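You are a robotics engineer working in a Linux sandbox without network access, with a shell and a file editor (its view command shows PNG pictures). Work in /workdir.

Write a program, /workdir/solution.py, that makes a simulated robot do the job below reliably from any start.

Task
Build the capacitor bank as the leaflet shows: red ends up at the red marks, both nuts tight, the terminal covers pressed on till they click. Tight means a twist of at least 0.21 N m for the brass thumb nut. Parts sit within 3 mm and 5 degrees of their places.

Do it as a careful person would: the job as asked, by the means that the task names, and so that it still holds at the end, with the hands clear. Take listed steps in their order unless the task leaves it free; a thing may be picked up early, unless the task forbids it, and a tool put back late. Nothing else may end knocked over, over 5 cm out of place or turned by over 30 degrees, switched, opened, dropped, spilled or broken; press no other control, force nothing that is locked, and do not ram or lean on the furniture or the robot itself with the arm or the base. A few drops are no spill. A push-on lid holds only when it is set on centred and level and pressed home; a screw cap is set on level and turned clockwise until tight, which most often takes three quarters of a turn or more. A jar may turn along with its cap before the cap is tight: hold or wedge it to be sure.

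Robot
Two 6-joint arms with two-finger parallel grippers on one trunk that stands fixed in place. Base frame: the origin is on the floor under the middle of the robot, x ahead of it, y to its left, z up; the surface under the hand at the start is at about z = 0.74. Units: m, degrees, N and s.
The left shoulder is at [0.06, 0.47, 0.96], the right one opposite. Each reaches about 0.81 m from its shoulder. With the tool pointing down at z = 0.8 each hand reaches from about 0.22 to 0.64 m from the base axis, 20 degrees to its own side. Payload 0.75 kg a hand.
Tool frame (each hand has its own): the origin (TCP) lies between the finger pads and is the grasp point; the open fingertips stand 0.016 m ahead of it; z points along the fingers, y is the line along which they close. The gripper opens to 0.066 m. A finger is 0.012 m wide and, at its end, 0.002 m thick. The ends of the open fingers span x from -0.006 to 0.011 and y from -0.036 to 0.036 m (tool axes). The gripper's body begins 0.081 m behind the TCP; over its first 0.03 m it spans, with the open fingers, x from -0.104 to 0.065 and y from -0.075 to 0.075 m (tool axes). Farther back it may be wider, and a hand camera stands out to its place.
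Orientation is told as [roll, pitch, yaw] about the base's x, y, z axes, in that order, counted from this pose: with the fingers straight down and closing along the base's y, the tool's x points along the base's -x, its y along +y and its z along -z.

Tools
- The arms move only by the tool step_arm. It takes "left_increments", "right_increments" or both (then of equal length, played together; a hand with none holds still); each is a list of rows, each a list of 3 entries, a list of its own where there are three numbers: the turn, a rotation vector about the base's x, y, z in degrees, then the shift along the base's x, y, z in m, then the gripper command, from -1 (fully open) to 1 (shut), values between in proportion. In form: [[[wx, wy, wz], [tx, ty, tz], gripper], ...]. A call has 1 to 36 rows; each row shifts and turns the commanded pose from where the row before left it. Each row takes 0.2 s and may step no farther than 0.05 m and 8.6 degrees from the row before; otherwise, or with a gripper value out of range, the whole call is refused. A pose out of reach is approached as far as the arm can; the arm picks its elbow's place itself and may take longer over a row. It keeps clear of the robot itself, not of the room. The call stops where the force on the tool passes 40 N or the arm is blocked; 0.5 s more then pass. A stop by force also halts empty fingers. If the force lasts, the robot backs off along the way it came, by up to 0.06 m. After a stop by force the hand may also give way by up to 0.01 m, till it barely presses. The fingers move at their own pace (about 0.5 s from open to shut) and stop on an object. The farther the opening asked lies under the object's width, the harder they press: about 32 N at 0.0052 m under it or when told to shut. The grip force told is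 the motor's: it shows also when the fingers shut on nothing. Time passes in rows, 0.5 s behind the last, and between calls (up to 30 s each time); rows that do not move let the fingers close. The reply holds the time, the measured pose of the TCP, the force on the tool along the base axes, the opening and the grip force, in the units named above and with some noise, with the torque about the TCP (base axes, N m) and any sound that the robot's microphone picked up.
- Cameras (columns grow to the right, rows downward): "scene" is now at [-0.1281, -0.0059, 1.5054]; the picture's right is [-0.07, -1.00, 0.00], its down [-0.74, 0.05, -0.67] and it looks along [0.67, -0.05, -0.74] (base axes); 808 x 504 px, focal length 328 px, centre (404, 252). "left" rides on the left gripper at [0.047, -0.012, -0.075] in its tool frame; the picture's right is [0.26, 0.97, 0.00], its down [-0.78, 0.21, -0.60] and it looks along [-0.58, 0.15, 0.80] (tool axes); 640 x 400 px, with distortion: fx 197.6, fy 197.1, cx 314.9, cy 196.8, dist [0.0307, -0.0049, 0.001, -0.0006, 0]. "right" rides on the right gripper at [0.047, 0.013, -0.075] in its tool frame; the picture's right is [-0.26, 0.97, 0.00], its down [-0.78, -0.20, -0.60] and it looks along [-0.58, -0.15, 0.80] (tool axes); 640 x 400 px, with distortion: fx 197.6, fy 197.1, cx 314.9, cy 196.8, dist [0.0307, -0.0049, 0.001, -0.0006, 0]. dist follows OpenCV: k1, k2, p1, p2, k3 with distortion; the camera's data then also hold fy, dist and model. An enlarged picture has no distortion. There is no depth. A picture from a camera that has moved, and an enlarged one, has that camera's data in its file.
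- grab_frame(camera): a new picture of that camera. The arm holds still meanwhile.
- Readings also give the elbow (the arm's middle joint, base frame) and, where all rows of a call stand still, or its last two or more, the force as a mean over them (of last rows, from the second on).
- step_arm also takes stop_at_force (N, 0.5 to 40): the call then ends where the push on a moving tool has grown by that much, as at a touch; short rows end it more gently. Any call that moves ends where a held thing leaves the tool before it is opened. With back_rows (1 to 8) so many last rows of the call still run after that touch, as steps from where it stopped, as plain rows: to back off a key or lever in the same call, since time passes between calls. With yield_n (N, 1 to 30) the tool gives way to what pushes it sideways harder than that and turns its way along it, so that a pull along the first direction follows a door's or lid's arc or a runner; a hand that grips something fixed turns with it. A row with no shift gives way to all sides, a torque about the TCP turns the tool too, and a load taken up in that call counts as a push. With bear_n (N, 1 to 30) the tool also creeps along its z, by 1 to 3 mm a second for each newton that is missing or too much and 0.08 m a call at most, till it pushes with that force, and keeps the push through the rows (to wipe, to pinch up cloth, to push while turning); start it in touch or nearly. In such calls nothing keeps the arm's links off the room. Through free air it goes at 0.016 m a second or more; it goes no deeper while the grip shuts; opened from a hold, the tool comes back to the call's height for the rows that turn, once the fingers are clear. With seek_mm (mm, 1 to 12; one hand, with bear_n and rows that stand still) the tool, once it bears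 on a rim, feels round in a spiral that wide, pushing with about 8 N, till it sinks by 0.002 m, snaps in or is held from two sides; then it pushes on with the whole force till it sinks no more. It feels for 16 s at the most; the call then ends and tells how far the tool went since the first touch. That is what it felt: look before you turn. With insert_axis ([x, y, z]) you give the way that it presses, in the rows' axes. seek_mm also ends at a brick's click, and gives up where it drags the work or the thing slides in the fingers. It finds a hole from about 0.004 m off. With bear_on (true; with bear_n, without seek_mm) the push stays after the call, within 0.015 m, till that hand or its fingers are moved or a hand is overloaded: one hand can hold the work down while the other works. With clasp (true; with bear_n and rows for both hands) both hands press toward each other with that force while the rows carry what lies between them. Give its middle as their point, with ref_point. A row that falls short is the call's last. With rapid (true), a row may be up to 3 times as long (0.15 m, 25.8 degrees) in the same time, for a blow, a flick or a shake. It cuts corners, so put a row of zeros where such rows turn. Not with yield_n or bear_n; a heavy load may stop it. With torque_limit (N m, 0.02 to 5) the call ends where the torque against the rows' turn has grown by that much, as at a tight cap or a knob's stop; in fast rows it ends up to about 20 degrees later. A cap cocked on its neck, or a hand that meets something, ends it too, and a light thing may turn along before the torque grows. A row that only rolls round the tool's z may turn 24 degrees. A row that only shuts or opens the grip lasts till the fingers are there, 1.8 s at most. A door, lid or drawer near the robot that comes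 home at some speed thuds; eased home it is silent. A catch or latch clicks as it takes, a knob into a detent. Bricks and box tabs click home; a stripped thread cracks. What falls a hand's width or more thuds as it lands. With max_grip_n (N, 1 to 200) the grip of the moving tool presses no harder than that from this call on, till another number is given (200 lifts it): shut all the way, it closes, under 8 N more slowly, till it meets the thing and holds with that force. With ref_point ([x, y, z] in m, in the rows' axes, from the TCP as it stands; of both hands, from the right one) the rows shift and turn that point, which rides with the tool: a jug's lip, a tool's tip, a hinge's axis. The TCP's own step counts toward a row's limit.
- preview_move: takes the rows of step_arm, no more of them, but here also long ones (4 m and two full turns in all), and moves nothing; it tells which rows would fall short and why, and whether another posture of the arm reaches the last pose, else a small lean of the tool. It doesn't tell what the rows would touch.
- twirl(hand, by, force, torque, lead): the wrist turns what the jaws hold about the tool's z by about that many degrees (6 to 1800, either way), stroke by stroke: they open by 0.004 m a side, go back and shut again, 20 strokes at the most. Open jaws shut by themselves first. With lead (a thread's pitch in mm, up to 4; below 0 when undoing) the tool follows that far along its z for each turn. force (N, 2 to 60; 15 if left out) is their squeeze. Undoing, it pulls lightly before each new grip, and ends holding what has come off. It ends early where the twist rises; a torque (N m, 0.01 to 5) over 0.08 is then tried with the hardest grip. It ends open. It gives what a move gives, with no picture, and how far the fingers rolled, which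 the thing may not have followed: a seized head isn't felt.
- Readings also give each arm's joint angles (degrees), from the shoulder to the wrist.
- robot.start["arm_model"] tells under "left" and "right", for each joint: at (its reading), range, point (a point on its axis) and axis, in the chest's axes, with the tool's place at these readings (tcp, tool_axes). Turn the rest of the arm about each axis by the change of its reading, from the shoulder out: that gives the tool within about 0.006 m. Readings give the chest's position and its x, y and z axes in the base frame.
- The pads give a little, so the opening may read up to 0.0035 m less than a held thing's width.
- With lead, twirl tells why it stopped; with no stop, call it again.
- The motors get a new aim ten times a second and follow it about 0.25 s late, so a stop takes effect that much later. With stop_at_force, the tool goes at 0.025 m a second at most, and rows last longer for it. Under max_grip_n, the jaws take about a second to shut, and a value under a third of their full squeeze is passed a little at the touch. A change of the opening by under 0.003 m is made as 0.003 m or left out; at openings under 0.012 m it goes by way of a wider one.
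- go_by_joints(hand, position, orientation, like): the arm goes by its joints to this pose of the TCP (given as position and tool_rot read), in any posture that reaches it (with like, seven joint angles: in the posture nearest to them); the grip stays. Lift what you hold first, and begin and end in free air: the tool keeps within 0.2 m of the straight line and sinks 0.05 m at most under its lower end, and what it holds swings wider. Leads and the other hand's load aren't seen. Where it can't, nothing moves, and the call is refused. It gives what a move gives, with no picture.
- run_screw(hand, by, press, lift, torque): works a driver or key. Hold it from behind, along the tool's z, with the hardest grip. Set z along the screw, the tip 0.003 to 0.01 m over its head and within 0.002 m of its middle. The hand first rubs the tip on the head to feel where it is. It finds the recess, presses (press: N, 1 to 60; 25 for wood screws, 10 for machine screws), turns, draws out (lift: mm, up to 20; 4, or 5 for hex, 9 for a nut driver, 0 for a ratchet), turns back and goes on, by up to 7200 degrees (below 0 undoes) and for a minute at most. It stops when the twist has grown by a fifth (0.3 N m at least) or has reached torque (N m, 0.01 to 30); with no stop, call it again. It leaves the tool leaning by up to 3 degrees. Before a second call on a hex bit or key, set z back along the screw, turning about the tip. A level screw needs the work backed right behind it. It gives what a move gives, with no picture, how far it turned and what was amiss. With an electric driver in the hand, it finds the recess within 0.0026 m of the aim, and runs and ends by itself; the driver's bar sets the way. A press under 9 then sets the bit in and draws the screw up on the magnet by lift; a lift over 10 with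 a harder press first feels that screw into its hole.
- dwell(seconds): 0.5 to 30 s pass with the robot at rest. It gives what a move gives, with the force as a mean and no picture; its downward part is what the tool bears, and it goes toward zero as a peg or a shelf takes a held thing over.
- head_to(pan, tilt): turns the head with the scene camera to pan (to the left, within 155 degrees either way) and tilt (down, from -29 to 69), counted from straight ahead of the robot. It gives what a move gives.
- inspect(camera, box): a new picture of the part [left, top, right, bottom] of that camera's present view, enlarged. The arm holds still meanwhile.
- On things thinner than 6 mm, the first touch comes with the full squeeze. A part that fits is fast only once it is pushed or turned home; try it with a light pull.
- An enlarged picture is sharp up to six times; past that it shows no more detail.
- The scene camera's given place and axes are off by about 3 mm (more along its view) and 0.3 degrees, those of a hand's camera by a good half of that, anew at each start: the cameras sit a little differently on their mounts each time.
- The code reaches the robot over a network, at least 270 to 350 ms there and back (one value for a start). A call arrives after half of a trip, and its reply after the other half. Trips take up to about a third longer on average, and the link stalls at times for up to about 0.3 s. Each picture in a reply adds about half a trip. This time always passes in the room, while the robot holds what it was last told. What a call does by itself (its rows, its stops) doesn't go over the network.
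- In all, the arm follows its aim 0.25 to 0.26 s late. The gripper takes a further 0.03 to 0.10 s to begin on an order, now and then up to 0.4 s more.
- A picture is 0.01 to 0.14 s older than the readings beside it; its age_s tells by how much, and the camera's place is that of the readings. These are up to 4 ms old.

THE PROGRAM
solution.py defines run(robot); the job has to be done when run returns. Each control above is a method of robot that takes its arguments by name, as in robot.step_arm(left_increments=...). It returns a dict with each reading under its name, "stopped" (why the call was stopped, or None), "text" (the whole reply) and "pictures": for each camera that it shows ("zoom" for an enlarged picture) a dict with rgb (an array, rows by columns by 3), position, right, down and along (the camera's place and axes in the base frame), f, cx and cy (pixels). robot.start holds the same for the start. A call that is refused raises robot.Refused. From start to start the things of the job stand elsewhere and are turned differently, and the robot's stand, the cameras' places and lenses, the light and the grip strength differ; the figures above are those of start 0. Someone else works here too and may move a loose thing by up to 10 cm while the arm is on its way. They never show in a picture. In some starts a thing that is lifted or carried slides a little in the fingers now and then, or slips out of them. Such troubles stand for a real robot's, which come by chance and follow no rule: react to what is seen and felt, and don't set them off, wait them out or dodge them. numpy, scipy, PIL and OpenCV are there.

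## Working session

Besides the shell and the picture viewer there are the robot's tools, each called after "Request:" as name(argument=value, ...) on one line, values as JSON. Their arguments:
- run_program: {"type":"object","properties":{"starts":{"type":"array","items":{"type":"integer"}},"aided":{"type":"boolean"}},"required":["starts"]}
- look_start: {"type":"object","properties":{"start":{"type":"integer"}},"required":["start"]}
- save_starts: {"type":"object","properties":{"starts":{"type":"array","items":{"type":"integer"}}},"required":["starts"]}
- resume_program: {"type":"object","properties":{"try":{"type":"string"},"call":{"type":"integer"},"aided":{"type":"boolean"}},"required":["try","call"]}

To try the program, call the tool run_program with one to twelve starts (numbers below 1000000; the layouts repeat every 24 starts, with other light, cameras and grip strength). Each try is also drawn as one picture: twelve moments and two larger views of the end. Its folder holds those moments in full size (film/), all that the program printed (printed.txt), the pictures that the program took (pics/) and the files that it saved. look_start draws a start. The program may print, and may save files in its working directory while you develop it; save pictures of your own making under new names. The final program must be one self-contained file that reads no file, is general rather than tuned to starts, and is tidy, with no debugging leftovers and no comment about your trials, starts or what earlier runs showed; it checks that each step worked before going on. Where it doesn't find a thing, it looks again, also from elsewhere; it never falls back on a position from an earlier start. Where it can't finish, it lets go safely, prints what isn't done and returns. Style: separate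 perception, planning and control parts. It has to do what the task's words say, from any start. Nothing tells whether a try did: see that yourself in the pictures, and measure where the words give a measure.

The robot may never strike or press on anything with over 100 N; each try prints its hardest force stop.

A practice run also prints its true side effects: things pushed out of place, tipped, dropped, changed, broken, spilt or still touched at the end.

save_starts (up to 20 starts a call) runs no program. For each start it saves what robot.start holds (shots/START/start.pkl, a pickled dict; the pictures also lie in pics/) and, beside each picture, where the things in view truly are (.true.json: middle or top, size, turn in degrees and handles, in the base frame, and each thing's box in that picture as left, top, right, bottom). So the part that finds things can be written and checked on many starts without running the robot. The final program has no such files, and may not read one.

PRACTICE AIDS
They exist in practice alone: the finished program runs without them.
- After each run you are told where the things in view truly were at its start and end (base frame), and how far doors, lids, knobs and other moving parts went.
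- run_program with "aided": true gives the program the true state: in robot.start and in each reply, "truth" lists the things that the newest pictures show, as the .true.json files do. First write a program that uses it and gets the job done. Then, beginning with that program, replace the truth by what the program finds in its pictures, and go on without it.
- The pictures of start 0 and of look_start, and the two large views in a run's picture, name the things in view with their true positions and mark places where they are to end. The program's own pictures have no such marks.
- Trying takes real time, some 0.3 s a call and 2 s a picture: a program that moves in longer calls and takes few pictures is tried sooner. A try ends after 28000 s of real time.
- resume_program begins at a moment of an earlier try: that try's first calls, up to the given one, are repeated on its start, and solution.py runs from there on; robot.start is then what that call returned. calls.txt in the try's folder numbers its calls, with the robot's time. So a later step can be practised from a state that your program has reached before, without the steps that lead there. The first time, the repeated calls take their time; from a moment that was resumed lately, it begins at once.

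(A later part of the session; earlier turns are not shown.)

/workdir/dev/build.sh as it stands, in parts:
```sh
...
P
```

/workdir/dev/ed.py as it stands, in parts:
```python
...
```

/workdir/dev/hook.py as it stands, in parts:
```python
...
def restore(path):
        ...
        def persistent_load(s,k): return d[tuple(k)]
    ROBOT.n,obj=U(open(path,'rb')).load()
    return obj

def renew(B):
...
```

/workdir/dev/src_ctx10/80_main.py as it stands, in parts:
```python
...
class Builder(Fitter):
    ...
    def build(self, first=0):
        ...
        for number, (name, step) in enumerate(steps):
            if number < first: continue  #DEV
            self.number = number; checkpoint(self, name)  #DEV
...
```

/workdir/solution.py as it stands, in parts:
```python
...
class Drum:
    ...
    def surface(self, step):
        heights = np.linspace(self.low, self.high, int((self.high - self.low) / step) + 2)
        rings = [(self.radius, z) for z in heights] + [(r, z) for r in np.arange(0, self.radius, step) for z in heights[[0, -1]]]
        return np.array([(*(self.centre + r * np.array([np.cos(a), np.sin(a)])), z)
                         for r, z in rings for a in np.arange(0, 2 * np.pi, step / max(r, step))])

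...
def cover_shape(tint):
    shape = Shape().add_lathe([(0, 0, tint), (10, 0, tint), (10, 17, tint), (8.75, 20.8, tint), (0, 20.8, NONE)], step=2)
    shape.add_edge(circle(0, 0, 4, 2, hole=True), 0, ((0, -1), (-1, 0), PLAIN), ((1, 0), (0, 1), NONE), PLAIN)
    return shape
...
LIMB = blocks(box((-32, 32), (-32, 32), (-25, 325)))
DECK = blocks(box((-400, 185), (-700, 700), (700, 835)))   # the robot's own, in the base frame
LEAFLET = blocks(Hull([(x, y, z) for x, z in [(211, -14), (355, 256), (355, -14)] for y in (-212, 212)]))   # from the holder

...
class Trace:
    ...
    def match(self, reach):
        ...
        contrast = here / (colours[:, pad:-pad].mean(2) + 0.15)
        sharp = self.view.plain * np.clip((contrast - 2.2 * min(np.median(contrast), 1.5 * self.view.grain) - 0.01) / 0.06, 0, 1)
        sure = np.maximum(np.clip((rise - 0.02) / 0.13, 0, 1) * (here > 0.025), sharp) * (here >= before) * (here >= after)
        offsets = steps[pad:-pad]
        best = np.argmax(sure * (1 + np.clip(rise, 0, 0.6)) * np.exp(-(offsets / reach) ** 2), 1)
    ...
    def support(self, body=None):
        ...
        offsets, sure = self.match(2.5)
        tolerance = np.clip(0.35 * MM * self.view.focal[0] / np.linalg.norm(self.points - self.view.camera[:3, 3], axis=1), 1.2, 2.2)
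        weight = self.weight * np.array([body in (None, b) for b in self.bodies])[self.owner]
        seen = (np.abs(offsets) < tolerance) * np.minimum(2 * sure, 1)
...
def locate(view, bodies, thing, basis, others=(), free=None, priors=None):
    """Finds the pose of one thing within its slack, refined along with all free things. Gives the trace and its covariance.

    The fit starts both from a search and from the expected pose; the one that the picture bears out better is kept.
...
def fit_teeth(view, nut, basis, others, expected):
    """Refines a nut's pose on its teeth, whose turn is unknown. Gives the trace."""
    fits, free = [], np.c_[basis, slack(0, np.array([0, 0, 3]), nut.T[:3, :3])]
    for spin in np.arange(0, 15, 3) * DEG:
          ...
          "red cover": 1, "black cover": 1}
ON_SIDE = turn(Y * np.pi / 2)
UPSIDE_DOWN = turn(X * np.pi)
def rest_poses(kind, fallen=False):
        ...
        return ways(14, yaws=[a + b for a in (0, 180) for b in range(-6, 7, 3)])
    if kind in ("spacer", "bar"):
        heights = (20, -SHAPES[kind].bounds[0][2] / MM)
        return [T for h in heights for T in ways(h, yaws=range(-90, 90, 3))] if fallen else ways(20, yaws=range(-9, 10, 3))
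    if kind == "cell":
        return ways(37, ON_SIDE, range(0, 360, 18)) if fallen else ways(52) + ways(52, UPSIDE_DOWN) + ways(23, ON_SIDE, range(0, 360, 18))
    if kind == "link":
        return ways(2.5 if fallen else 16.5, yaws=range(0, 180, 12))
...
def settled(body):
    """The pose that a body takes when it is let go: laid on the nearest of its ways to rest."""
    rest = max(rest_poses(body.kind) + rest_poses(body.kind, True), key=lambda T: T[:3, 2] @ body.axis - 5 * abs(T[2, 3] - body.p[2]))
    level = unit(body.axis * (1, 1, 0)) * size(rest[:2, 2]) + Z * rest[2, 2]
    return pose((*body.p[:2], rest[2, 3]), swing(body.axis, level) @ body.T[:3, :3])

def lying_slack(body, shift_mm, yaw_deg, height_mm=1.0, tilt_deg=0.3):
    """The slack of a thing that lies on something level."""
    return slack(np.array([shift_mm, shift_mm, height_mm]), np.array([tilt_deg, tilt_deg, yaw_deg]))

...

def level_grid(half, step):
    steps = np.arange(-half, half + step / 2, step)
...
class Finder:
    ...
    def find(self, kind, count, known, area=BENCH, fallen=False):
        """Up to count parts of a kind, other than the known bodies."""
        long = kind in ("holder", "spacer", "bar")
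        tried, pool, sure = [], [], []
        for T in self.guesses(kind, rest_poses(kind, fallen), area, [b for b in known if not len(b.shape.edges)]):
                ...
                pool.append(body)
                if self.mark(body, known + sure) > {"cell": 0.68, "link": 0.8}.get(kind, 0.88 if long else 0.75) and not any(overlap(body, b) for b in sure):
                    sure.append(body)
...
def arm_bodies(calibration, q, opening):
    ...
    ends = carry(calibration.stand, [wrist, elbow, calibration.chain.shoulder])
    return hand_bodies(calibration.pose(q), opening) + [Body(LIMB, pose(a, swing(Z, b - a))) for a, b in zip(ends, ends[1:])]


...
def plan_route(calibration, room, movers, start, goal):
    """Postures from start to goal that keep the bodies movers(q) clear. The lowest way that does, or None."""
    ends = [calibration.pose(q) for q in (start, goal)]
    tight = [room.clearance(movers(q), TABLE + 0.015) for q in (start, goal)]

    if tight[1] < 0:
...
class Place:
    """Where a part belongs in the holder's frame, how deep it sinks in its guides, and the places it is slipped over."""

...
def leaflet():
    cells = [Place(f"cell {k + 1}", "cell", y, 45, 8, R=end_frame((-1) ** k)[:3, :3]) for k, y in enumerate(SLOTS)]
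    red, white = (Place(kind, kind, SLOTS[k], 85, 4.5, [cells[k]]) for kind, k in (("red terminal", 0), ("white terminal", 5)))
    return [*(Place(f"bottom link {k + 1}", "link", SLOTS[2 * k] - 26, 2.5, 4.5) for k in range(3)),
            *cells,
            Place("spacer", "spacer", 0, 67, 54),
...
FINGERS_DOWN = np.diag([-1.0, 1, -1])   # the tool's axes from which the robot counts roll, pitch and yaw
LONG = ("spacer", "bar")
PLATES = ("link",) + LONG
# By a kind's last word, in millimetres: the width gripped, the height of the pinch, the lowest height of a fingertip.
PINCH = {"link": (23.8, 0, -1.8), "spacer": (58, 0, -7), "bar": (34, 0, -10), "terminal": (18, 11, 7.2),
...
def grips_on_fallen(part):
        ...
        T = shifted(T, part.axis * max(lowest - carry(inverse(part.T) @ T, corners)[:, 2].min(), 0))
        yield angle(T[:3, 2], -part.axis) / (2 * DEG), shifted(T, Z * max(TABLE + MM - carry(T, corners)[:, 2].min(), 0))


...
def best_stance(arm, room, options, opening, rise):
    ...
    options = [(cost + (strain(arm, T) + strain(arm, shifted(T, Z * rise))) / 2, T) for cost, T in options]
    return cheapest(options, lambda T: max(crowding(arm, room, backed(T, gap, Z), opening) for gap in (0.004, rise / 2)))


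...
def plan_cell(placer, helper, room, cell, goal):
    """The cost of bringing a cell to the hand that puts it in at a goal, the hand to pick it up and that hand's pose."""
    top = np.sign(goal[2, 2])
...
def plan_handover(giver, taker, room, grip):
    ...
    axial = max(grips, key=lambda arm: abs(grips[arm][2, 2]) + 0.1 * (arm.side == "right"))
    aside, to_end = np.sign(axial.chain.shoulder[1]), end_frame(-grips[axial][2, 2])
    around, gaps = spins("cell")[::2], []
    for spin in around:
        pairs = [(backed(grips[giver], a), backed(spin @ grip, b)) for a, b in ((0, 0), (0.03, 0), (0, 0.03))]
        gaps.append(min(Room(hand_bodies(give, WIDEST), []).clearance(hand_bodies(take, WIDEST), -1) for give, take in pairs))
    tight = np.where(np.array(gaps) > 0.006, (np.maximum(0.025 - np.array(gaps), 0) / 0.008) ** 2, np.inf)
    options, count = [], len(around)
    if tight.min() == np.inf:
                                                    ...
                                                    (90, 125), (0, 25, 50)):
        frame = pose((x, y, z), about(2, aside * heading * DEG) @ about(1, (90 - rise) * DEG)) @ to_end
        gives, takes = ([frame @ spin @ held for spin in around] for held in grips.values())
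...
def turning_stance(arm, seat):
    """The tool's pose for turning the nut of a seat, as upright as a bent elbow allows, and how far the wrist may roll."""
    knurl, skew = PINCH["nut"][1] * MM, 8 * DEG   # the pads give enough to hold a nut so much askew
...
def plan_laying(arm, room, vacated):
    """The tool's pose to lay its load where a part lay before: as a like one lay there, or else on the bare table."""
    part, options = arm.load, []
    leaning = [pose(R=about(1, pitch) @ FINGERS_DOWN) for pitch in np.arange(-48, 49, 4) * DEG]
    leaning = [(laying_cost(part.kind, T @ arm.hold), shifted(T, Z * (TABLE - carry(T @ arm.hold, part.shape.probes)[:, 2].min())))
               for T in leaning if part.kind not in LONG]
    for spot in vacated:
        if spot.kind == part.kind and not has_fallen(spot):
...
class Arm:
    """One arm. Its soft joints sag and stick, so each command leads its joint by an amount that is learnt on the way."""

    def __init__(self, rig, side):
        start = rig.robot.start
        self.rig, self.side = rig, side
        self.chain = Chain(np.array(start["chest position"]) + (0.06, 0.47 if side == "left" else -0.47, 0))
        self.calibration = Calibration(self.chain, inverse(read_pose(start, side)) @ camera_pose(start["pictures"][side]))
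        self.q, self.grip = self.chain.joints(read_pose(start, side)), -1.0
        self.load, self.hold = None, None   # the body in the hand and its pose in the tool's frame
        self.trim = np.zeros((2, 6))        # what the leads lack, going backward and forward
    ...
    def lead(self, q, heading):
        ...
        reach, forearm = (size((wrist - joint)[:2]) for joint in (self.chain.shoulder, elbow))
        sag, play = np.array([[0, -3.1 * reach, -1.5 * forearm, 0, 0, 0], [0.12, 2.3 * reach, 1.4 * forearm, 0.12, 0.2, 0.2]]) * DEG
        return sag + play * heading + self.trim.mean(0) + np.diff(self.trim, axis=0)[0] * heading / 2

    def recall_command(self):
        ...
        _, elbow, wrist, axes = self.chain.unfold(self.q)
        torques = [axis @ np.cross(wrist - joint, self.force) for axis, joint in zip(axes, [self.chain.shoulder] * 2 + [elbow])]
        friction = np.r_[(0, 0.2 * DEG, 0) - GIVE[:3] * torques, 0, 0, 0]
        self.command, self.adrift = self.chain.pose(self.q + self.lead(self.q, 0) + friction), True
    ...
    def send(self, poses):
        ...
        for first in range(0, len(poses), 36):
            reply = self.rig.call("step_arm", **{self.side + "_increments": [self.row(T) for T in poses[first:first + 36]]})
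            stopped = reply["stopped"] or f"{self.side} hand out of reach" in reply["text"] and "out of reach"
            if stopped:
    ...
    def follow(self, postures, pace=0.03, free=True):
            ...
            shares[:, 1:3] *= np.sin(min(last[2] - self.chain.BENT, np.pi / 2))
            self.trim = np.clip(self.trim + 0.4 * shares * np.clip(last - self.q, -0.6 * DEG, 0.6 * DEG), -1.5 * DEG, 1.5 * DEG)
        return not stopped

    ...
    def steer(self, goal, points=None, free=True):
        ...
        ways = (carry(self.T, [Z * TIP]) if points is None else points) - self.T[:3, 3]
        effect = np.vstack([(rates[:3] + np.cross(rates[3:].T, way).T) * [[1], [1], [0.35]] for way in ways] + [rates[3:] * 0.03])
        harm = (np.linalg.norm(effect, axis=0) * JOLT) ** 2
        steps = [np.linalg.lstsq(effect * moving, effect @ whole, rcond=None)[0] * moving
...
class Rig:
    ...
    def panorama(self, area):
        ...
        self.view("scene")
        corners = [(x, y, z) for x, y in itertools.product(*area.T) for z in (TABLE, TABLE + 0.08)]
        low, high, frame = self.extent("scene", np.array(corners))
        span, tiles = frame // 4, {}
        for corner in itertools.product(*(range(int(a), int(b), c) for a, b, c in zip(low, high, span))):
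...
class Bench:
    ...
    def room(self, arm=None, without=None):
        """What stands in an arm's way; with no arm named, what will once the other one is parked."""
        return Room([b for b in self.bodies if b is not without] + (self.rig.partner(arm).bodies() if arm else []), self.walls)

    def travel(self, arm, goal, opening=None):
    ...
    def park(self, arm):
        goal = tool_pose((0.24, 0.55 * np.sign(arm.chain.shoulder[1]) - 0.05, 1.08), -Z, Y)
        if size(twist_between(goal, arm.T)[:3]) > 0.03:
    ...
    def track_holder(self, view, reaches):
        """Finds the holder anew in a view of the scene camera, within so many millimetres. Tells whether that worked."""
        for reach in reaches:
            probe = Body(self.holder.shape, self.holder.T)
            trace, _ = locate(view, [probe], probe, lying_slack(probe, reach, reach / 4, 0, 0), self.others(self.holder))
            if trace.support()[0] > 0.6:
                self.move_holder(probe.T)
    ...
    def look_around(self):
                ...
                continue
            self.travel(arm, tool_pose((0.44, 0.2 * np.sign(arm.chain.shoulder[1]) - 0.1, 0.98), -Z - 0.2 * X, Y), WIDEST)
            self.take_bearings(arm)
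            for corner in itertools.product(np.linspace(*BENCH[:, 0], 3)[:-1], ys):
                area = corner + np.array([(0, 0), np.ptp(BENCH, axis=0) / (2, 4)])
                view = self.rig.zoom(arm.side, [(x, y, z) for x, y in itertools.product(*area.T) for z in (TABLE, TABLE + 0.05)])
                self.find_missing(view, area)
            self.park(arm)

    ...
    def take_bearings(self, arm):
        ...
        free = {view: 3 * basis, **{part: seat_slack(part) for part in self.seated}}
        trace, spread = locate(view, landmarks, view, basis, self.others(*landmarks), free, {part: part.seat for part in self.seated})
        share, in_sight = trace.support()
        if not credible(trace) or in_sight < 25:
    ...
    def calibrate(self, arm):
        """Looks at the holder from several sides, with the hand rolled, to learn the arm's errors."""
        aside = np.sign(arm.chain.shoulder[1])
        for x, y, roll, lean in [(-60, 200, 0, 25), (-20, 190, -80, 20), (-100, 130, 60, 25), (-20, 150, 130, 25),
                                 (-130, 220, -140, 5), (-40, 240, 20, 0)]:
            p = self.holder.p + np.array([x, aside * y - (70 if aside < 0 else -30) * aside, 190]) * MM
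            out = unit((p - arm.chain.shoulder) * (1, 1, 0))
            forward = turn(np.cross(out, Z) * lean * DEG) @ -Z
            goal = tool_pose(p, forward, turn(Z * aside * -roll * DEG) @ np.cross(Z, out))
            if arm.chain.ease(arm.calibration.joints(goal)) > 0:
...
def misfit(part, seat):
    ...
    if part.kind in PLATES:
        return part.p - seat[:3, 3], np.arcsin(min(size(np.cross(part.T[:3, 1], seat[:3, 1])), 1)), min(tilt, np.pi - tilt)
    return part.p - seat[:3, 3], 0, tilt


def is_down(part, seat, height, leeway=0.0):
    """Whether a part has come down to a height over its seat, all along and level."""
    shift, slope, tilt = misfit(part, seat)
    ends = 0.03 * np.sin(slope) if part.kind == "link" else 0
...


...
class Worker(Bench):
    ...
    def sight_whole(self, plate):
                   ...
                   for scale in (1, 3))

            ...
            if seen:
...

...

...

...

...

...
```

```bash
cd /workdir/dev; cat > /tmp/tidy.py <<'P'
from ed import *
rep('10','''        rings = [(self.radius, z) for z in heights] + [(r, z) for r in np.arange(0, self.radius, step) for z in heights[[0, -1]]]
''','''        rings = [(self.radius, z) for z in heights]
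        rings += [(r, z) for r in np.arange(0, self.radius, step) for z in heights[[0, -1]]]
''')
rep('15','''    shape = Shape().add_lathe([(0, 0, tint), (10, 0, tint), (10, 17, tint), (8.75, 20.8, tint), (0, 20.8, NONE)], step=2)
''','''    profile = [(0, 0, tint), (10, 0, tint), (10, 17, tint), (8.75, 20.8, tint), (0, 20.8, NONE)]
    shape = Shape().add_lathe(profile, step=2)
''')
rep('15','''DECK = blocks(box((-400, 185), (-700, 700), (700, 835)))   # the robot's own, in the base frame
LEAFLET = blocks(Hull([(x, y, z) for x, z in [(211, -14), (355, 256), (355, -14)] for y in (-212, 212)]))   # from the holder''',
'''# The robot's own deck in the base frame, and the leaflet on its stand as it lies from the holder.
DECK = blocks(box((-400, 185), (-700, 700), (700, 835)))
LEAFLET = blocks(Hull([(x, y, z) for x, z in [(211, -14), (355, 256), (355, -14)] for y in (-212, 212)]))''')
rep('20','''        sharp = self.view.plain * np.clip((contrast - 2.2 * min(np.median(contrast), 1.5 * self.view.grain) - 0.01) / 0.06, 0, 1)
        sure = np.maximum(np.clip((rise - 0.02) / 0.13, 0, 1) * (here > 0.025), sharp) * (here >= before) * (here >= after)
''','''        noise = min(np.median(contrast), 1.5 * self.view.grain)
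        sharp = self.view.plain * np.clip((contrast - 2.2 * noise - 0.01) / 0.06, 0, 1)
        tinted = np.clip((rise - 0.02) / 0.13, 0, 1) * (here > 0.025)
        sure = np.maximum(tinted, sharp) * (here >= before) * (here >= after)
''')
rep('20','''        tolerance = np.clip(0.35 * MM * self.view.focal[0] / np.linalg.norm(self.points - self.view.camera[:3, 3], axis=1), 1.2, 2.2)
''','''        distance = np.linalg.norm(self.points - self.view.camera[:3, 3], axis=1)
        tolerance = np.clip(0.35 * MM * self.view.focal[0] / distance, 1.2, 2.2)
''')
rep('20','''    """Finds the pose of one thing within its slack, refined along with all free things. Gives the trace and its covariance.
''','''    """Finds one thing within its slack, refined along with all free things. Gives the trace and the thing's covariance.
''')
rep('25','''    if kind in ("spacer", "bar"):
        heights = (20, -SHAPES[kind].bounds[0][2] / MM)
        return [T for h in heights for T in ways(h, yaws=range(-90, 90, 3))] if fallen else ways(20, yaws=range(-9, 10, 3))
    if kind == "cell":
        return ways(37, ON_SIDE, range(0, 360, 18)) if fallen else ways(52) + ways(52, UPSIDE_DOWN) + ways(23, ON_SIDE, range(0, 360, 18))
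''','''    if kind in LONG and fallen:
        return [T for height in (20, -SHAPES[kind].bounds[0][2] / MM) for T in ways(height, yaws=range(-90, 90, 3))]
    if kind in LONG:
        return ways(20, yaws=range(-9, 10, 3))
    if kind == "cell":
        standing = [] if fallen else ways(52) + ways(52, UPSIDE_DOWN)
        return standing + ways(37 if fallen else 23, ON_SIDE, range(0, 360, 18))
''')
rep('25','''ON_SIDE = turn''','''LONG = ("spacer", "bar")
PLATES = ("link",) + LONG
ON_SIDE = turn''')
rep('50','''LONG = ("spacer", "bar")
PLATES = ("link",) + LONG
''','')
rep('25','''    rest = max(rest_poses(body.kind) + rest_poses(body.kind, True), key=lambda T: T[:3, 2] @ body.axis - 5 * abs(T[2, 3] - body.p[2]))
''','''    rest = max(rest_poses(body.kind) + rest_poses(body.kind, True),
               key=lambda T: T[:3, 2] @ body.axis - 5 * abs(T[2, 3] - body.p[2]))
''')
rep('25','''        long = kind in ("holder", "spacer", "bar")
''','''        long = kind in LONG + ("holder",)
        beyond_doubt = {"cell": 0.68, "link": 0.8}.get(kind, 0.88 if long else 0.75)
''')
rep('25','''> {"cell": 0.68, "link": 0.8}.get(kind, 0.88 if long else 0.75) and not''','''> beyond_doubt and not''')
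rep('45','''    return hand_bodies(calibration.pose(q), opening) + [Body(LIMB, pose(a, swing(Z, b - a))) for a, b in zip(ends, ends[1:])]
''','''    limbs = [Body(LIMB, pose(a, swing(Z, b - a))) for a, b in zip(ends, ends[1:])]
    return hand_bodies(calibration.pose(q), opening) + limbs
''')
rep('45','''for q in (start, goal)]

    if tight''','''for q in (start, goal)]
    if tight''')
rep('50','''how deep it sinks in its guides, and the places it is slipped over.''','''how deep it sinks in its guides, and what it is slipped over.''')
rep('50','''    red, white = (Place(kind, kind, SLOTS[k], 85, 4.5, [cells[k]]) for kind, k in (("red terminal", 0), ("white terminal", 5)))
''','''    red, white = (Place(kind, kind, SLOTS[k], 85, 4.5, [cells[k]])
                  for kind, k in (("red terminal", 0), ("white terminal", 5)))
''')
rep('50','''        yield angle(T[:3, 2], -part.axis) / (2 * DEG), shifted(T, Z * max(TABLE + MM - carry(T, corners)[:, 2].min(), 0))
''','''        T = shifted(T, Z * max(TABLE + MM - carry(T, corners)[:, 2].min(), 0))
        yield angle(T[:3, 2], -part.axis) / (2 * DEG), T
''')
rep('50','''    return cheapest(options, lambda T: max(crowding(arm, room, backed(T, gap, Z), opening) for gap in (0.004, rise / 2)))
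''','''    gaps = 0.004, rise / 2
    return cheapest(options, lambda T: max(crowding(arm, room, backed(T, gap, Z), opening) for gap in gaps))
''')
rep('50','''the hand to pick it up and that hand's pose."""''','''the hand to pick it up, and its pose."""''')
rep('50','''        gaps.append(min(Room(hand_bodies(give, WIDEST), []).clearance(hand_bodies(take, WIDEST), -1) for give, take in pairs))
''','''        gaps.append(min(Room(hand_bodies(give, WIDEST), []).clearance(hand_bodies(take, WIDEST), -1)
                        for give, take in pairs))
''')
rep('50','''for turning the nut of a seat, as upright as a bent elbow allows, and how far the wrist may roll.''','''to turn the nut of a seat, as upright as a bent elbow allows, and how far it may roll.''')
rep('50','''    part, options = arm.load, []
    leaning = [pose(R=about(1, pitch) @ FINGERS_DOWN) for pitch in np.arange(-48, 49, 4) * DEG]
    leaning = [(laying_cost(part.kind, T @ arm.hold), shifted(T, Z * (TABLE - carry(T @ arm.hold, part.shape.probes)[:, 2].min())))
               for T in leaning if part.kind not in LONG]
''','''    part, leaning, options = arm.load, [], []
    for pitch in () if part.kind in LONG else np.arange(-48, 49, 4) * DEG:
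        T = pose(R=about(1, pitch) @ FINGERS_DOWN)
        lowest = carry(T @ arm.hold, part.shape.probes)[:, 2].min()
        leaning.append((laying_cost(part.kind, T @ arm.hold), shifted(T, Z * (TABLE - lowest))))
''')
rep('60','''so each command leads its joint by an amount that is learnt on the way.''','''so each command leads its joint by an amount learnt on the way.''')
rep('60','''        self.calibration = Calibration(self.chain, inverse(read_pose(start, side)) @ camera_pose(start["pictures"][side]))
        self.q, self.grip = self.chain.joints(read_pose(start, side)), -1.0
''','''        read = read_pose(start, side)
        self.calibration = Calibration(self.chain, inverse(read) @ camera_pose(start["pictures"][side]))
        self.q, self.grip = self.chain.joints(read), -1.0
''')
rep('60','''        sag, play = np.array([[0, -3.1 * reach, -1.5 * forearm, 0, 0, 0], [0.12, 2.3 * reach, 1.4 * forearm, 0.12, 0.2, 0.2]]) * DEG
''','''        sag = np.array([0, -3.1 * reach, -1.5 * forearm, 0, 0, 0]) * DEG
        play = np.array([0.12, 2.3 * reach, 1.4 * forearm, 0.12, 0.2, 0.2]) * DEG
''')
rep('60','''        torques = [axis @ np.cross(wrist - joint, self.force) for axis, joint in zip(axes, [self.chain.shoulder] * 2 + [elbow])]
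''','''        pivots = self.chain.shoulder, self.chain.shoulder, elbow
        torques = [axis @ np.cross(wrist - pivot, self.force) for axis, pivot in zip(axes, pivots)]
''')
rep('60','''            reply = self.rig.call("step_arm", **{self.side + "_increments": [self.row(T) for T in poses[first:first + 36]]})
''','''            rows = [self.row(T) for T in poses[first:first + 36]]
            reply = self.rig.call("step_arm", **{self.side + "_increments": rows})
''')
rep('60','''            self.trim = np.clip(self.trim + 0.4 * shares * np.clip(last - self.q, -0.6 * DEG, 0.6 * DEG), -1.5 * DEG, 1.5 * DEG)
''','''            short = np.clip(last - self.q, -0.6 * DEG, 0.6 * DEG)
            self.trim = np.clip(self.trim + 0.4 * shares * short, -1.5 * DEG, 1.5 * DEG)
''')
rep('60','''for way in ways] + [rates[3:] * 0.03])''','''for way in ways]
                           + [rates[3:] * 0.03])''')
rep('70','''        return Room([b for b in self.bodies if b is not without] + (self.rig.partner(arm).bodies() if arm else []), self.walls)
''','''        partner = self.rig.partner(arm).bodies() if arm else []
        return Room([body for body in self.bodies if body is not without] + partner, self.walls)
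''')
rep('70','''within so many millimetres. Tells whether that worked."""''','''within so many millimetres. Tells whether it did."""''')
rep('70','''            trace, _ = locate(view, [probe], probe, lying_slack(probe, reach, reach / 4, 0, 0), self.others(self.holder))
''','''            sliding = lying_slack(probe, reach, reach / 4, 0, 0)
            trace, _ = locate(view, [probe], probe, sliding, self.others(self.holder))
''')
rep('70','''            self.travel(arm, tool_pose((0.44, 0.2 * np.sign(arm.chain.shoulder[1]) - 0.1, 0.98), -Z - 0.2 * X, Y), WIDEST)
''','''            self.travel(arm, tool_pose((0.44, 0.2 * arm.aside - 0.1, 0.98), -Z - 0.2 * X, Y), WIDEST)
''')
rep('70','''                view = self.rig.zoom(arm.side, [(x, y, z) for x, y in itertools.product(*area.T) for z in (TABLE, TABLE + 0.05)])
                self.find_missing(view, area)
''','''                self.find_missing(self.rig.zoom(arm.side, corners_over(area, 0.05)), area)
''')
rep('60','''        corners = [(x, y, z) for x, y in itertools.product(*area.T) for z in (TABLE, TABLE + 0.08)]
        low, high, frame = self.extent("scene", np.array(corners))
''','''        low, high, frame = self.extent("scene", corners_over(area, 0.08))
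''')
rep('25','''def level_grid(''','''def corners_over(area, height):
    """The corners of the space over an area of the table."""
    return np.array(list(itertools.product(*area.T, (TABLE, TABLE + height))))


def level_grid(''')
rep('70','''        trace, spread = locate(view, landmarks, view, basis, self.others(*landmarks), free, {part: part.seat for part in self.seated})
''','''        seats = {part: part.seat for part in self.seated}
        trace, spread = locate(view, landmarks, view, basis, self.others(*landmarks), free, seats)
''')
rep('60','''        self.rig, self.side = rig, side
        self.chain = Chain(np.array(start["chest position"]) + (0.06, 0.47 if side == "left" else -0.47, 0))
''','''        self.rig, self.side, self.aside = rig, side, 1 if side == "left" else -1
        self.chain = Chain(np.array(start["chest position"]) + (0.06, 0.47 * self.aside, 0))
''')
rep('70','''0.55 * np.sign(arm.chain.shoulder[1]) - 0.05''','''0.55 * arm.aside - 0.05''')
rep('70','''        aside = np.sign(arm.chain.shoulder[1])
''','')
rep('70','''np.array([x, aside * y - (70 if aside < 0 else -30) * aside, 190]) * MM''','''np.array([x, y + 30 if arm is self.rig.left else 70 - y, 190]) * MM''')
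rep('70','''turn(Z * aside * -roll * DEG)''','''turn(Z * arm.aside * -roll * DEG)''')
rep('50','''    aside, to_end = np.sign(axial.chain.shoulder[1]), end_frame(-grips[axial][2, 2])
''','''    to_end = end_frame(-grips[axial][2, 2])
''')
rep('50','''about(2, aside * heading * DEG)''','''about(2, axial.aside * heading * DEG)''')
rep('75','''(0, 0.104 * np.sign(arm.chain.shoulder[1]), TIP)), -Z, X * np.sign(arm.chain.shoulder[1]))''','''(0, 0.104 * arm.aside, TIP)), -Z, X * arm.aside)''')
rep('75','''        return part.p - seat[:3, 3], np.arcsin(min(size(np.cross(part.T[:3, 1], seat[:3, 1])), 1)), min(tilt, np.pi - tilt)
''','''        slope = np.arcsin(min(size(np.cross(part.T[:3, 1], seat[:3, 1])), 1))
        return part.p - seat[:3, 3], slope, min(tilt, np.pi - tilt)
''')
rep('75','''    ends = 0.03 * np.sin(slope) if part.kind == "link" else 0
    return shift[2] + ends < height + 2 * MM + leeway and tilt < 4.5 * DEG and slope < (3 if part.kind == "link" else 1.1) * DEG
''','''    ends, steepest = (0.03 * np.sin(slope), 3 * DEG) if part.kind == "link" else (0, 1.1 * DEG)
    return shift[2] + ends < height + 2 * MM + leeway and tilt < 4.5 * DEG and slope < steepest
''')
rep('75','''        return any(self.sight("scene", plate, scale * slack(np.array([1.2, 3, 1.2]), np.array([0.4, 0.4, 0.3]), plate.T[:3, :3]))
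                   for scale in (1, 3))
''','''        basis = slack((1.2, 3, 1.2), (0.4, 0.4, 0.3), plate.T[:3, :3])
        return any(self.sight("scene", plate, scale * basis) for scale in (1, 3))
''')
rep('75','''slack(np.array([mm, 0.6, mm]), np.array([0.6, deg, 0.6]), arm.T[:3, :3])''','''slack((mm, 0.6, mm), (0.6, deg, 0.6), arm.T[:3, :3])''')
rep('77','''slack(np.array([0.4, 0.4, 1.5]), np.array([0.4, 0.4, 0]))''','''slack((0.4, 0.4, 1.5), (0.4, 0.4, 0))''')
rep('25','''slack(np.array([shift_mm, shift_mm, height_mm]), np.array([tilt_deg, tilt_deg, yaw_deg]))''','''slack((shift_mm, shift_mm, height_mm), (tilt_deg, tilt_deg, yaw_deg))''')
rep('20','''slack(0, np.array([0, 0, 3]), nut''','''slack(0, (0, 0, 3), nut''')
rep('75','''slack(off, np.array([0.6, 0.6, 0]) * off, cell''','''slack(off, (0.6 * off, 0.6 * off, 0), cell''')
rep('75','''to learn how far ahead they truly are.''','''to learn their true height.''')
rep('75','''        for attempt in range(8):
            miss, leeway = arm.T[:3, 3] - (part.T @ grip)[:3, 3], 1 + 0.35 * max(attempt - 1, 0)
            if size(miss[:2]) < 1.2 * MM * leeway and abs(miss[2]) < (1.5 if part.kind == "cell" else 0.7) * MM * leeway:
''','''        for attempt in range(8):
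            miss, leeway = arm.T[:3, 3] - (part.T @ grip)[:3, 3], (1 + 0.35 * max(attempt - 1, 0)) * MM
            if size(miss[:2]) < 1.2 * leeway and abs(miss[2]) < (1.5 if part.kind == "cell" else 0.7) * leeway:
''')
rep('75','''"""Gets a cell into the hand that best reaches its place, gripped at the end that is to be on top. Gives that arm."""
        goal = self.holder.T @ place.T
        placer, helper = sorted(self.rig.arms.values(),
                                key=lambda arm: placing_grips(arm, self.room(), goal)[0][0] + 2 * (arm is self.rig.left))
        arm = self.rig.laden or self.take("cell", lambda cell: [plan_cell(placer, helper, self.room(without=cell), cell, goal)])
''','''"""Gets a cell into the hand that best reaches its place, held by the end to be on top. Gives that arm."""
        goal, arms = self.holder.T @ place.T, self.rig.arms.values()
        costs = {arm: placing_grips(arm, self.room(), goal)[0][0] + 2 * (arm is self.rig.left) for arm in arms}
        placer, helper = sorted(arms, key=costs.get)

        def plans(cell):
            return [plan_cell(placer, helper, self.room(without=cell), cell, goal)]

        arm = self.rig.laden or self.take("cell", plans)
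''')
rep('75','''Of like parts it prefers the one that has the place's rank from the left, so that none is left too far from its place.''','''Of like parts it prefers that with the place's rank from the left, so that none is left too far from its place.''')
rep('75','''            onward = [(Body(SHAPES[kind], self.holder.T @ shelf.T, kind), shelf) for shelf in shelves(kind)]
            targets[arm] = [(0, place)] + [(2 + self.carrying(self.rig.partner(arm), part, place)[0], shelf) for part, shelf in onward]
''','''            targets[arm] = [(0, place)]
            for shelf in shelves(kind):
                shelved = Body(SHAPES[kind], self.holder.T @ shelf.T, kind)
                targets[arm].append((2 + self.carrying(self.rig.partner(arm), shelved, place)[0], shelf))
''')
rep('75','''or till it sinks no more. Below a rim it gives way to its guides.

        Tells how far beside the seat it first met something.''','''or till it sinks no more.

        Below a rim it gives way to its guides. Tells how far beside the seat it first met something.''')
rep('75','''            miss = self.bring(arm, shifted(seat, aside + Z * max(height - press, -0.003)), free=False).mean(0) * (1, 1, 0)
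''','''            goal = shifted(seat, aside + Z * max(height - press, -0.003))
            miss = self.bring(arm, goal, free=False).mean(0) * (1, 1, 0)
''')
rep('75','''Lets the load down to where it comes to rest. Where it catches on a rim, it is lifted and tried a little aside.''','''Lets the load down till it rests. Where it catches on a rim, it is lifted and tried a little aside.''')
rep('75','''                if not (is_down(arm.load, seat, max(floor, place.rest), 0.12 * MM * attempt) or is_threaded(arm.load, seat, place.depth)):
''','''                if not (is_down(arm.load, seat, max(floor, place.rest), 0.12 * MM * attempt)
                        or is_threaded(arm.load, seat, place.depth)):
''')
rep('75','''        return size(misfit(part, seat)[0][:2]) < 2.6 * MM + leeway and is_down(part, seat, place.rest, 0.5 * MM + leeway)
''','''        return is_over(part, seat, leeway) and is_down(part, seat, place.rest, 0.5 * MM + leeway)
''')
rep('75','''        if size(misfit(part, seat)[0][:2]) < 2.6 * MM and is_down(part, seat, 0):''','''        if is_over(part, seat) and is_down(part, seat, 0):''')
rep('75','''def is_down(''','''def is_over(part, seat, leeway=0.0):
    return size((part.p - seat[:3, 3])[:2]) < 2.6 * MM + leeway


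def is_down(''')
rep('75','''        part = Body(SHAPES[place.kind], seat, place.kind)
        if not any(self.sight("scene", part, slack(off, off / (3 if part.kind in LONG else 0.7))) > 0.7 for off in (1.5, 5)):
''','''        part, lever = Body(SHAPES[place.kind], seat, place.kind), 3 if place.kind in LONG else 0.7
        if not any(self.sight("scene", part, slack(off, off / lever)) > 0.7 for off in (1.5, 5)):
''')
rep('77','''            if size(miss[:2]) < 1.8 * MM + leeway and abs(miss[2]) < 1.6 * MM + spare + leeway / 2 and size(miss[3:]) < 3 * DEG:
''','''            centred, level = size(miss[:2]) < 1.8 * MM + leeway, size(miss[3:]) < 3 * DEG
            if centred and level and abs(miss[2]) < 1.6 * MM + spare + leeway / 2:
''')
rep('80','''            ys = [(self.holder.T @ other.T)[1, 3] for other in self.places if other.kind == place.kind and other.part is None]
''','''            empty = [other for other in self.places if other.kind == place.kind and other.part is None]
            ys = [(self.holder.T @ other.T)[1, 3] for other in empty]
''')
rep('80','''        on_guides = arm.load and self.holder.shape.distance(carry(inverse(self.holder.T), arm.load.p) * (1, 1, 0)) < 0.01
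        rise = min(self.holder.p[2] + POST_TOP * MM + 0.012 - guides(arm.load)[:, 2].min(), 0.08) if on_guides else 0.03
''','''        rise = 0.03
        if arm.load and self.holder.shape.distance(carry(inverse(self.holder.T), arm.load.p) * (1, 1, 0)) < 0.01:
            rise = min(self.holder.p[2] + POST_TOP * MM + 0.012 - guides(arm.load)[:, 2].min(), 0.08)
''')
rep('80','''"""Draws both hands back and looks over the table. Afresh, it lays down what it holds and looks from elsewhere too."""''','''"""Draws both hands back and looks over the table. Afresh, it lays down its load and looks from above too."""''')
rep('80','''    def build(self, first=0):
''','''    def build(self):
''')
rep('80','''            if number < first: continue  #DEV''','''            if number < getattr(self, "first", 0): continue  #DEV''')
P
PYTHONPATH=. python3 /tmp/tidy.py; for f in src/*.py; do grep -v '#DEV' $f | awk -v f=${f:4:2} 'length>120{print f": "$0}'; done; ./build.sh; wc -l ../solution.py; cat dry.py | head -30; timeout 500 python3 dry.py 037_start21 2>&1 | tail -30
```

```text
2538 ../solution.py
exec(open('/workdir/dev/lib.py').read())
# dry plan of the whole job on a surveyed state
def dry(path,dy=0,dx=0):
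    n,B=unpick(path); B.vacated=[]; B.places=leaflet()
    for b in B.bodies+B.walls[1:]: b.T=shifted(b.T,(dx,dy,0))
    out=[]
    def pick(arm,part,tool):
        B.loose.remove(part); arm.load=part; arm.hold=inverse(tool)@part.T; out.append(f'{arm.side[0]}^{arm.calibration.joints(tool)[2]/DEG:.0f}')
    def put(arm,place,mf=None):
        c,tool=B.stance(arm,place,B.room())
        if tool is None: raise Trouble('no stance')
        part=arm.load; part.T=part.seat=tool@arm.hold; arm.load=None; B.seated.append(part); place.part=part
        out.append(f'{arm.side[0]}{"_" if place.depth else "~"}{arm.calibration.joints(tool)[2]/DEG:.0f}/{angle(tool[:3,2],-Z)/DEG:.0f}({c:.0f})')
    def pass_on(giver,placer,goal):
        taker,cell,room=B.rig.partner(giver),giver.load,B.room()
        plans=(plan_handover(giver,taker,room,grip)[1] for grip in passing_grips(taker,placer,room,goal))
        give,take=next(filter(None,plans),(None,None))
        if give is None: raise Trouble('no pass')
        taker.load,giver.load=cell,None; taker.hold=inverse(take)@give@giver.hold; out.append('>')
        if len(out)>200: raise Trouble('loop')
        return taker
    B.pick,B.put,B.pass_on=pick,put,pass_on; B.click_on=lambda p:0
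    for p in B.places:
        t=time.time(); out.append('| '+p.name.replace('bottom link','bl').replace('terminal','t'))
        try: B.fill(p)
        except Trouble as e: out.append(f'TROUBLE {e}'); break
        if time.time()-t>8: out.append(f'{time.time()-t:.0f}s')
    print(path,dx,dy,' '.join(out),flush=True)
    print('   floor',[round(strain(a,tool_pose(carry(B.holder.T,(0,0.104*np.sign(a.chain.shoulder[1]),TIP)),-Z,X*np.sign(a.chain.shoulder[1]))),1) for a in B.rig.arms.values()])
def first(run):
Traceback (most recent call last):
  File "/workdir/dev/dry.py", line 36, in <module>
    r,*d=a.split(','); dry(first(r),*map(float,d))
                       ~~~^^^^^^^^^^^^^^^^^^^^^^^^
  File "/workdir/dev/dry.py", line 25, in dry
    try: B.fill(p)
         ~~~~~~^^^
  File "/workdir/dev/src/80_main.py", line 38, in fill
    arm = self.fetch_cell(place) if place.kind == "cell" else self.fetch(place, sum(y > ys[0] for y in ys))
          ~~~~~~~~~~~~~~~^^^^^^^
  File "/workdir/dev/src/75_work.py", line 206, in fetch_cell
    arm = self.pass_on(arm, placer, goal)
  File "/workdir/dev/dry.py", line 17, in pass_on
    give,take=next(filter(None,plans),(None,None))
              ~~~~^^^^^^^^^^^^^^^^^^^^^^^^^^^^^^^^
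  File "/workdir/dev/dry.py", line 16, in <genexpr>
    plans=(plan_handover(giver,taker,room,grip)[1] for grip in passing_grips(taker,placer,room,goal))
           ~~~~~~~~~~~~~^^^^^^^^^^^^^^^^^^^^^^^
  File "/workdir/dev/src/50_grips.py", line 230, in plan_handover
    frame = pose((x, y, z), about(2, axial.aside * heading * DEG) @ about(1, (90 - rise) * DEG)) @ to_end
                                     ^^^^^^^^^^^
AttributeError: 'Arm' object has no attribute 'aside'. Did you mean: 'side'?
```

```bash
cd /workdir/dev; sed -i 's/    n,B=unpick(path); B.vacated=\[\]; B.places=leaflet()/    n,B=unpick(path); B.vacated=[]; B.places=leaflet(); B.rig.left.aside=1; B.rig.right.aside=-1/' dry.py
python3 - <<'P'
s=open('/workdir/dev/hook.py').read()
s=s.replace("""    ROBOT.n,obj=U(open(path,'rb')).load()
""","""    ROBOT.n,obj=U(open(path,'rb')).load()
    obj.rig.left.aside=1; obj.rig.right.aside=-1; obj.missed=getattr(obj,'missed',None); obj.first=obj.number
""")
open('/workdir/dev/hook.py','w').write(s)
P
(timeout 550 python3 dry.py 037_start21 2>&1 | tail -5) & (timeout 550 python3 dry.py 037_start8 2>&1 | tail -5); wait; ./build.sh full.py
```

```text
037_start8/state_50.pkl 0 0 | bl 1 r^86 r_63/25(1) | bl 2 r^99 r_63/5(1) | bl 3 r^119 r_86/5(1) | cell 1 l^92 > r_57/20(0) | cell 2 l^90 > r_58/10(0) | cell 3 l^88 > r_66/5(0) | cell 4 l^111 > r_72/0(0) | cell 5 l^65 > r_83/0(0) | cell 6 l^58 > r_91/0(0) | spacer r^49 r_83/15(0) | top link 1 r^94 r_60/10(0) | top link 2 r^115 r_80/5(0) | red t r^97 r_55/20(0) | white t r^56 r_99/10(0) | clamp bar r^49 r_103/32(1) | nut 1 r^97 r_90/5(0) | nut 2 r^128 r_58/35(0) | red cover r^118 r_62/25(0) | black cover r^124 r_88/0(0)
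   floor [inf, np.float64(0.0)]
037_start21/state_63.pkl 0 0 | bl 1 l^96 l_76/5(0) | bl 2 l^74 l_62/10(0) | bl 3 r^100 r_63/5(1) | cell 1 l^89 l_85/0(0) | cell 2 l^124 l_73/0(0) | cell 3 l^96 > r_61/25(0) | cell 4 l^124 l_62/15(0) | cell 5 l^67 > r_66/5(0) | cell 6 l^115 > r_74/0(0) | spacer r^47 r_64/15(0) | top link 1 l^85 l_64/0(0) | top link 2 r^96 r_61/10(0) | red t r^80 r~63/10(0) l^59 l_104/20(0) | white t r^107 r_72/0(0) | clamp bar r^50 r_86/36(1) | nut 1 r^121 r_79/5(0) | nut 2 r^121 r~58/10(0) l^62 l_110/20(0) 10s | red cover r^123 r~61/30(0) l^66 l_87/5(0) 13s | black cover r^128 r_71/0(0)
   floor [np.float64(0.0), np.float64(0.0)]
```

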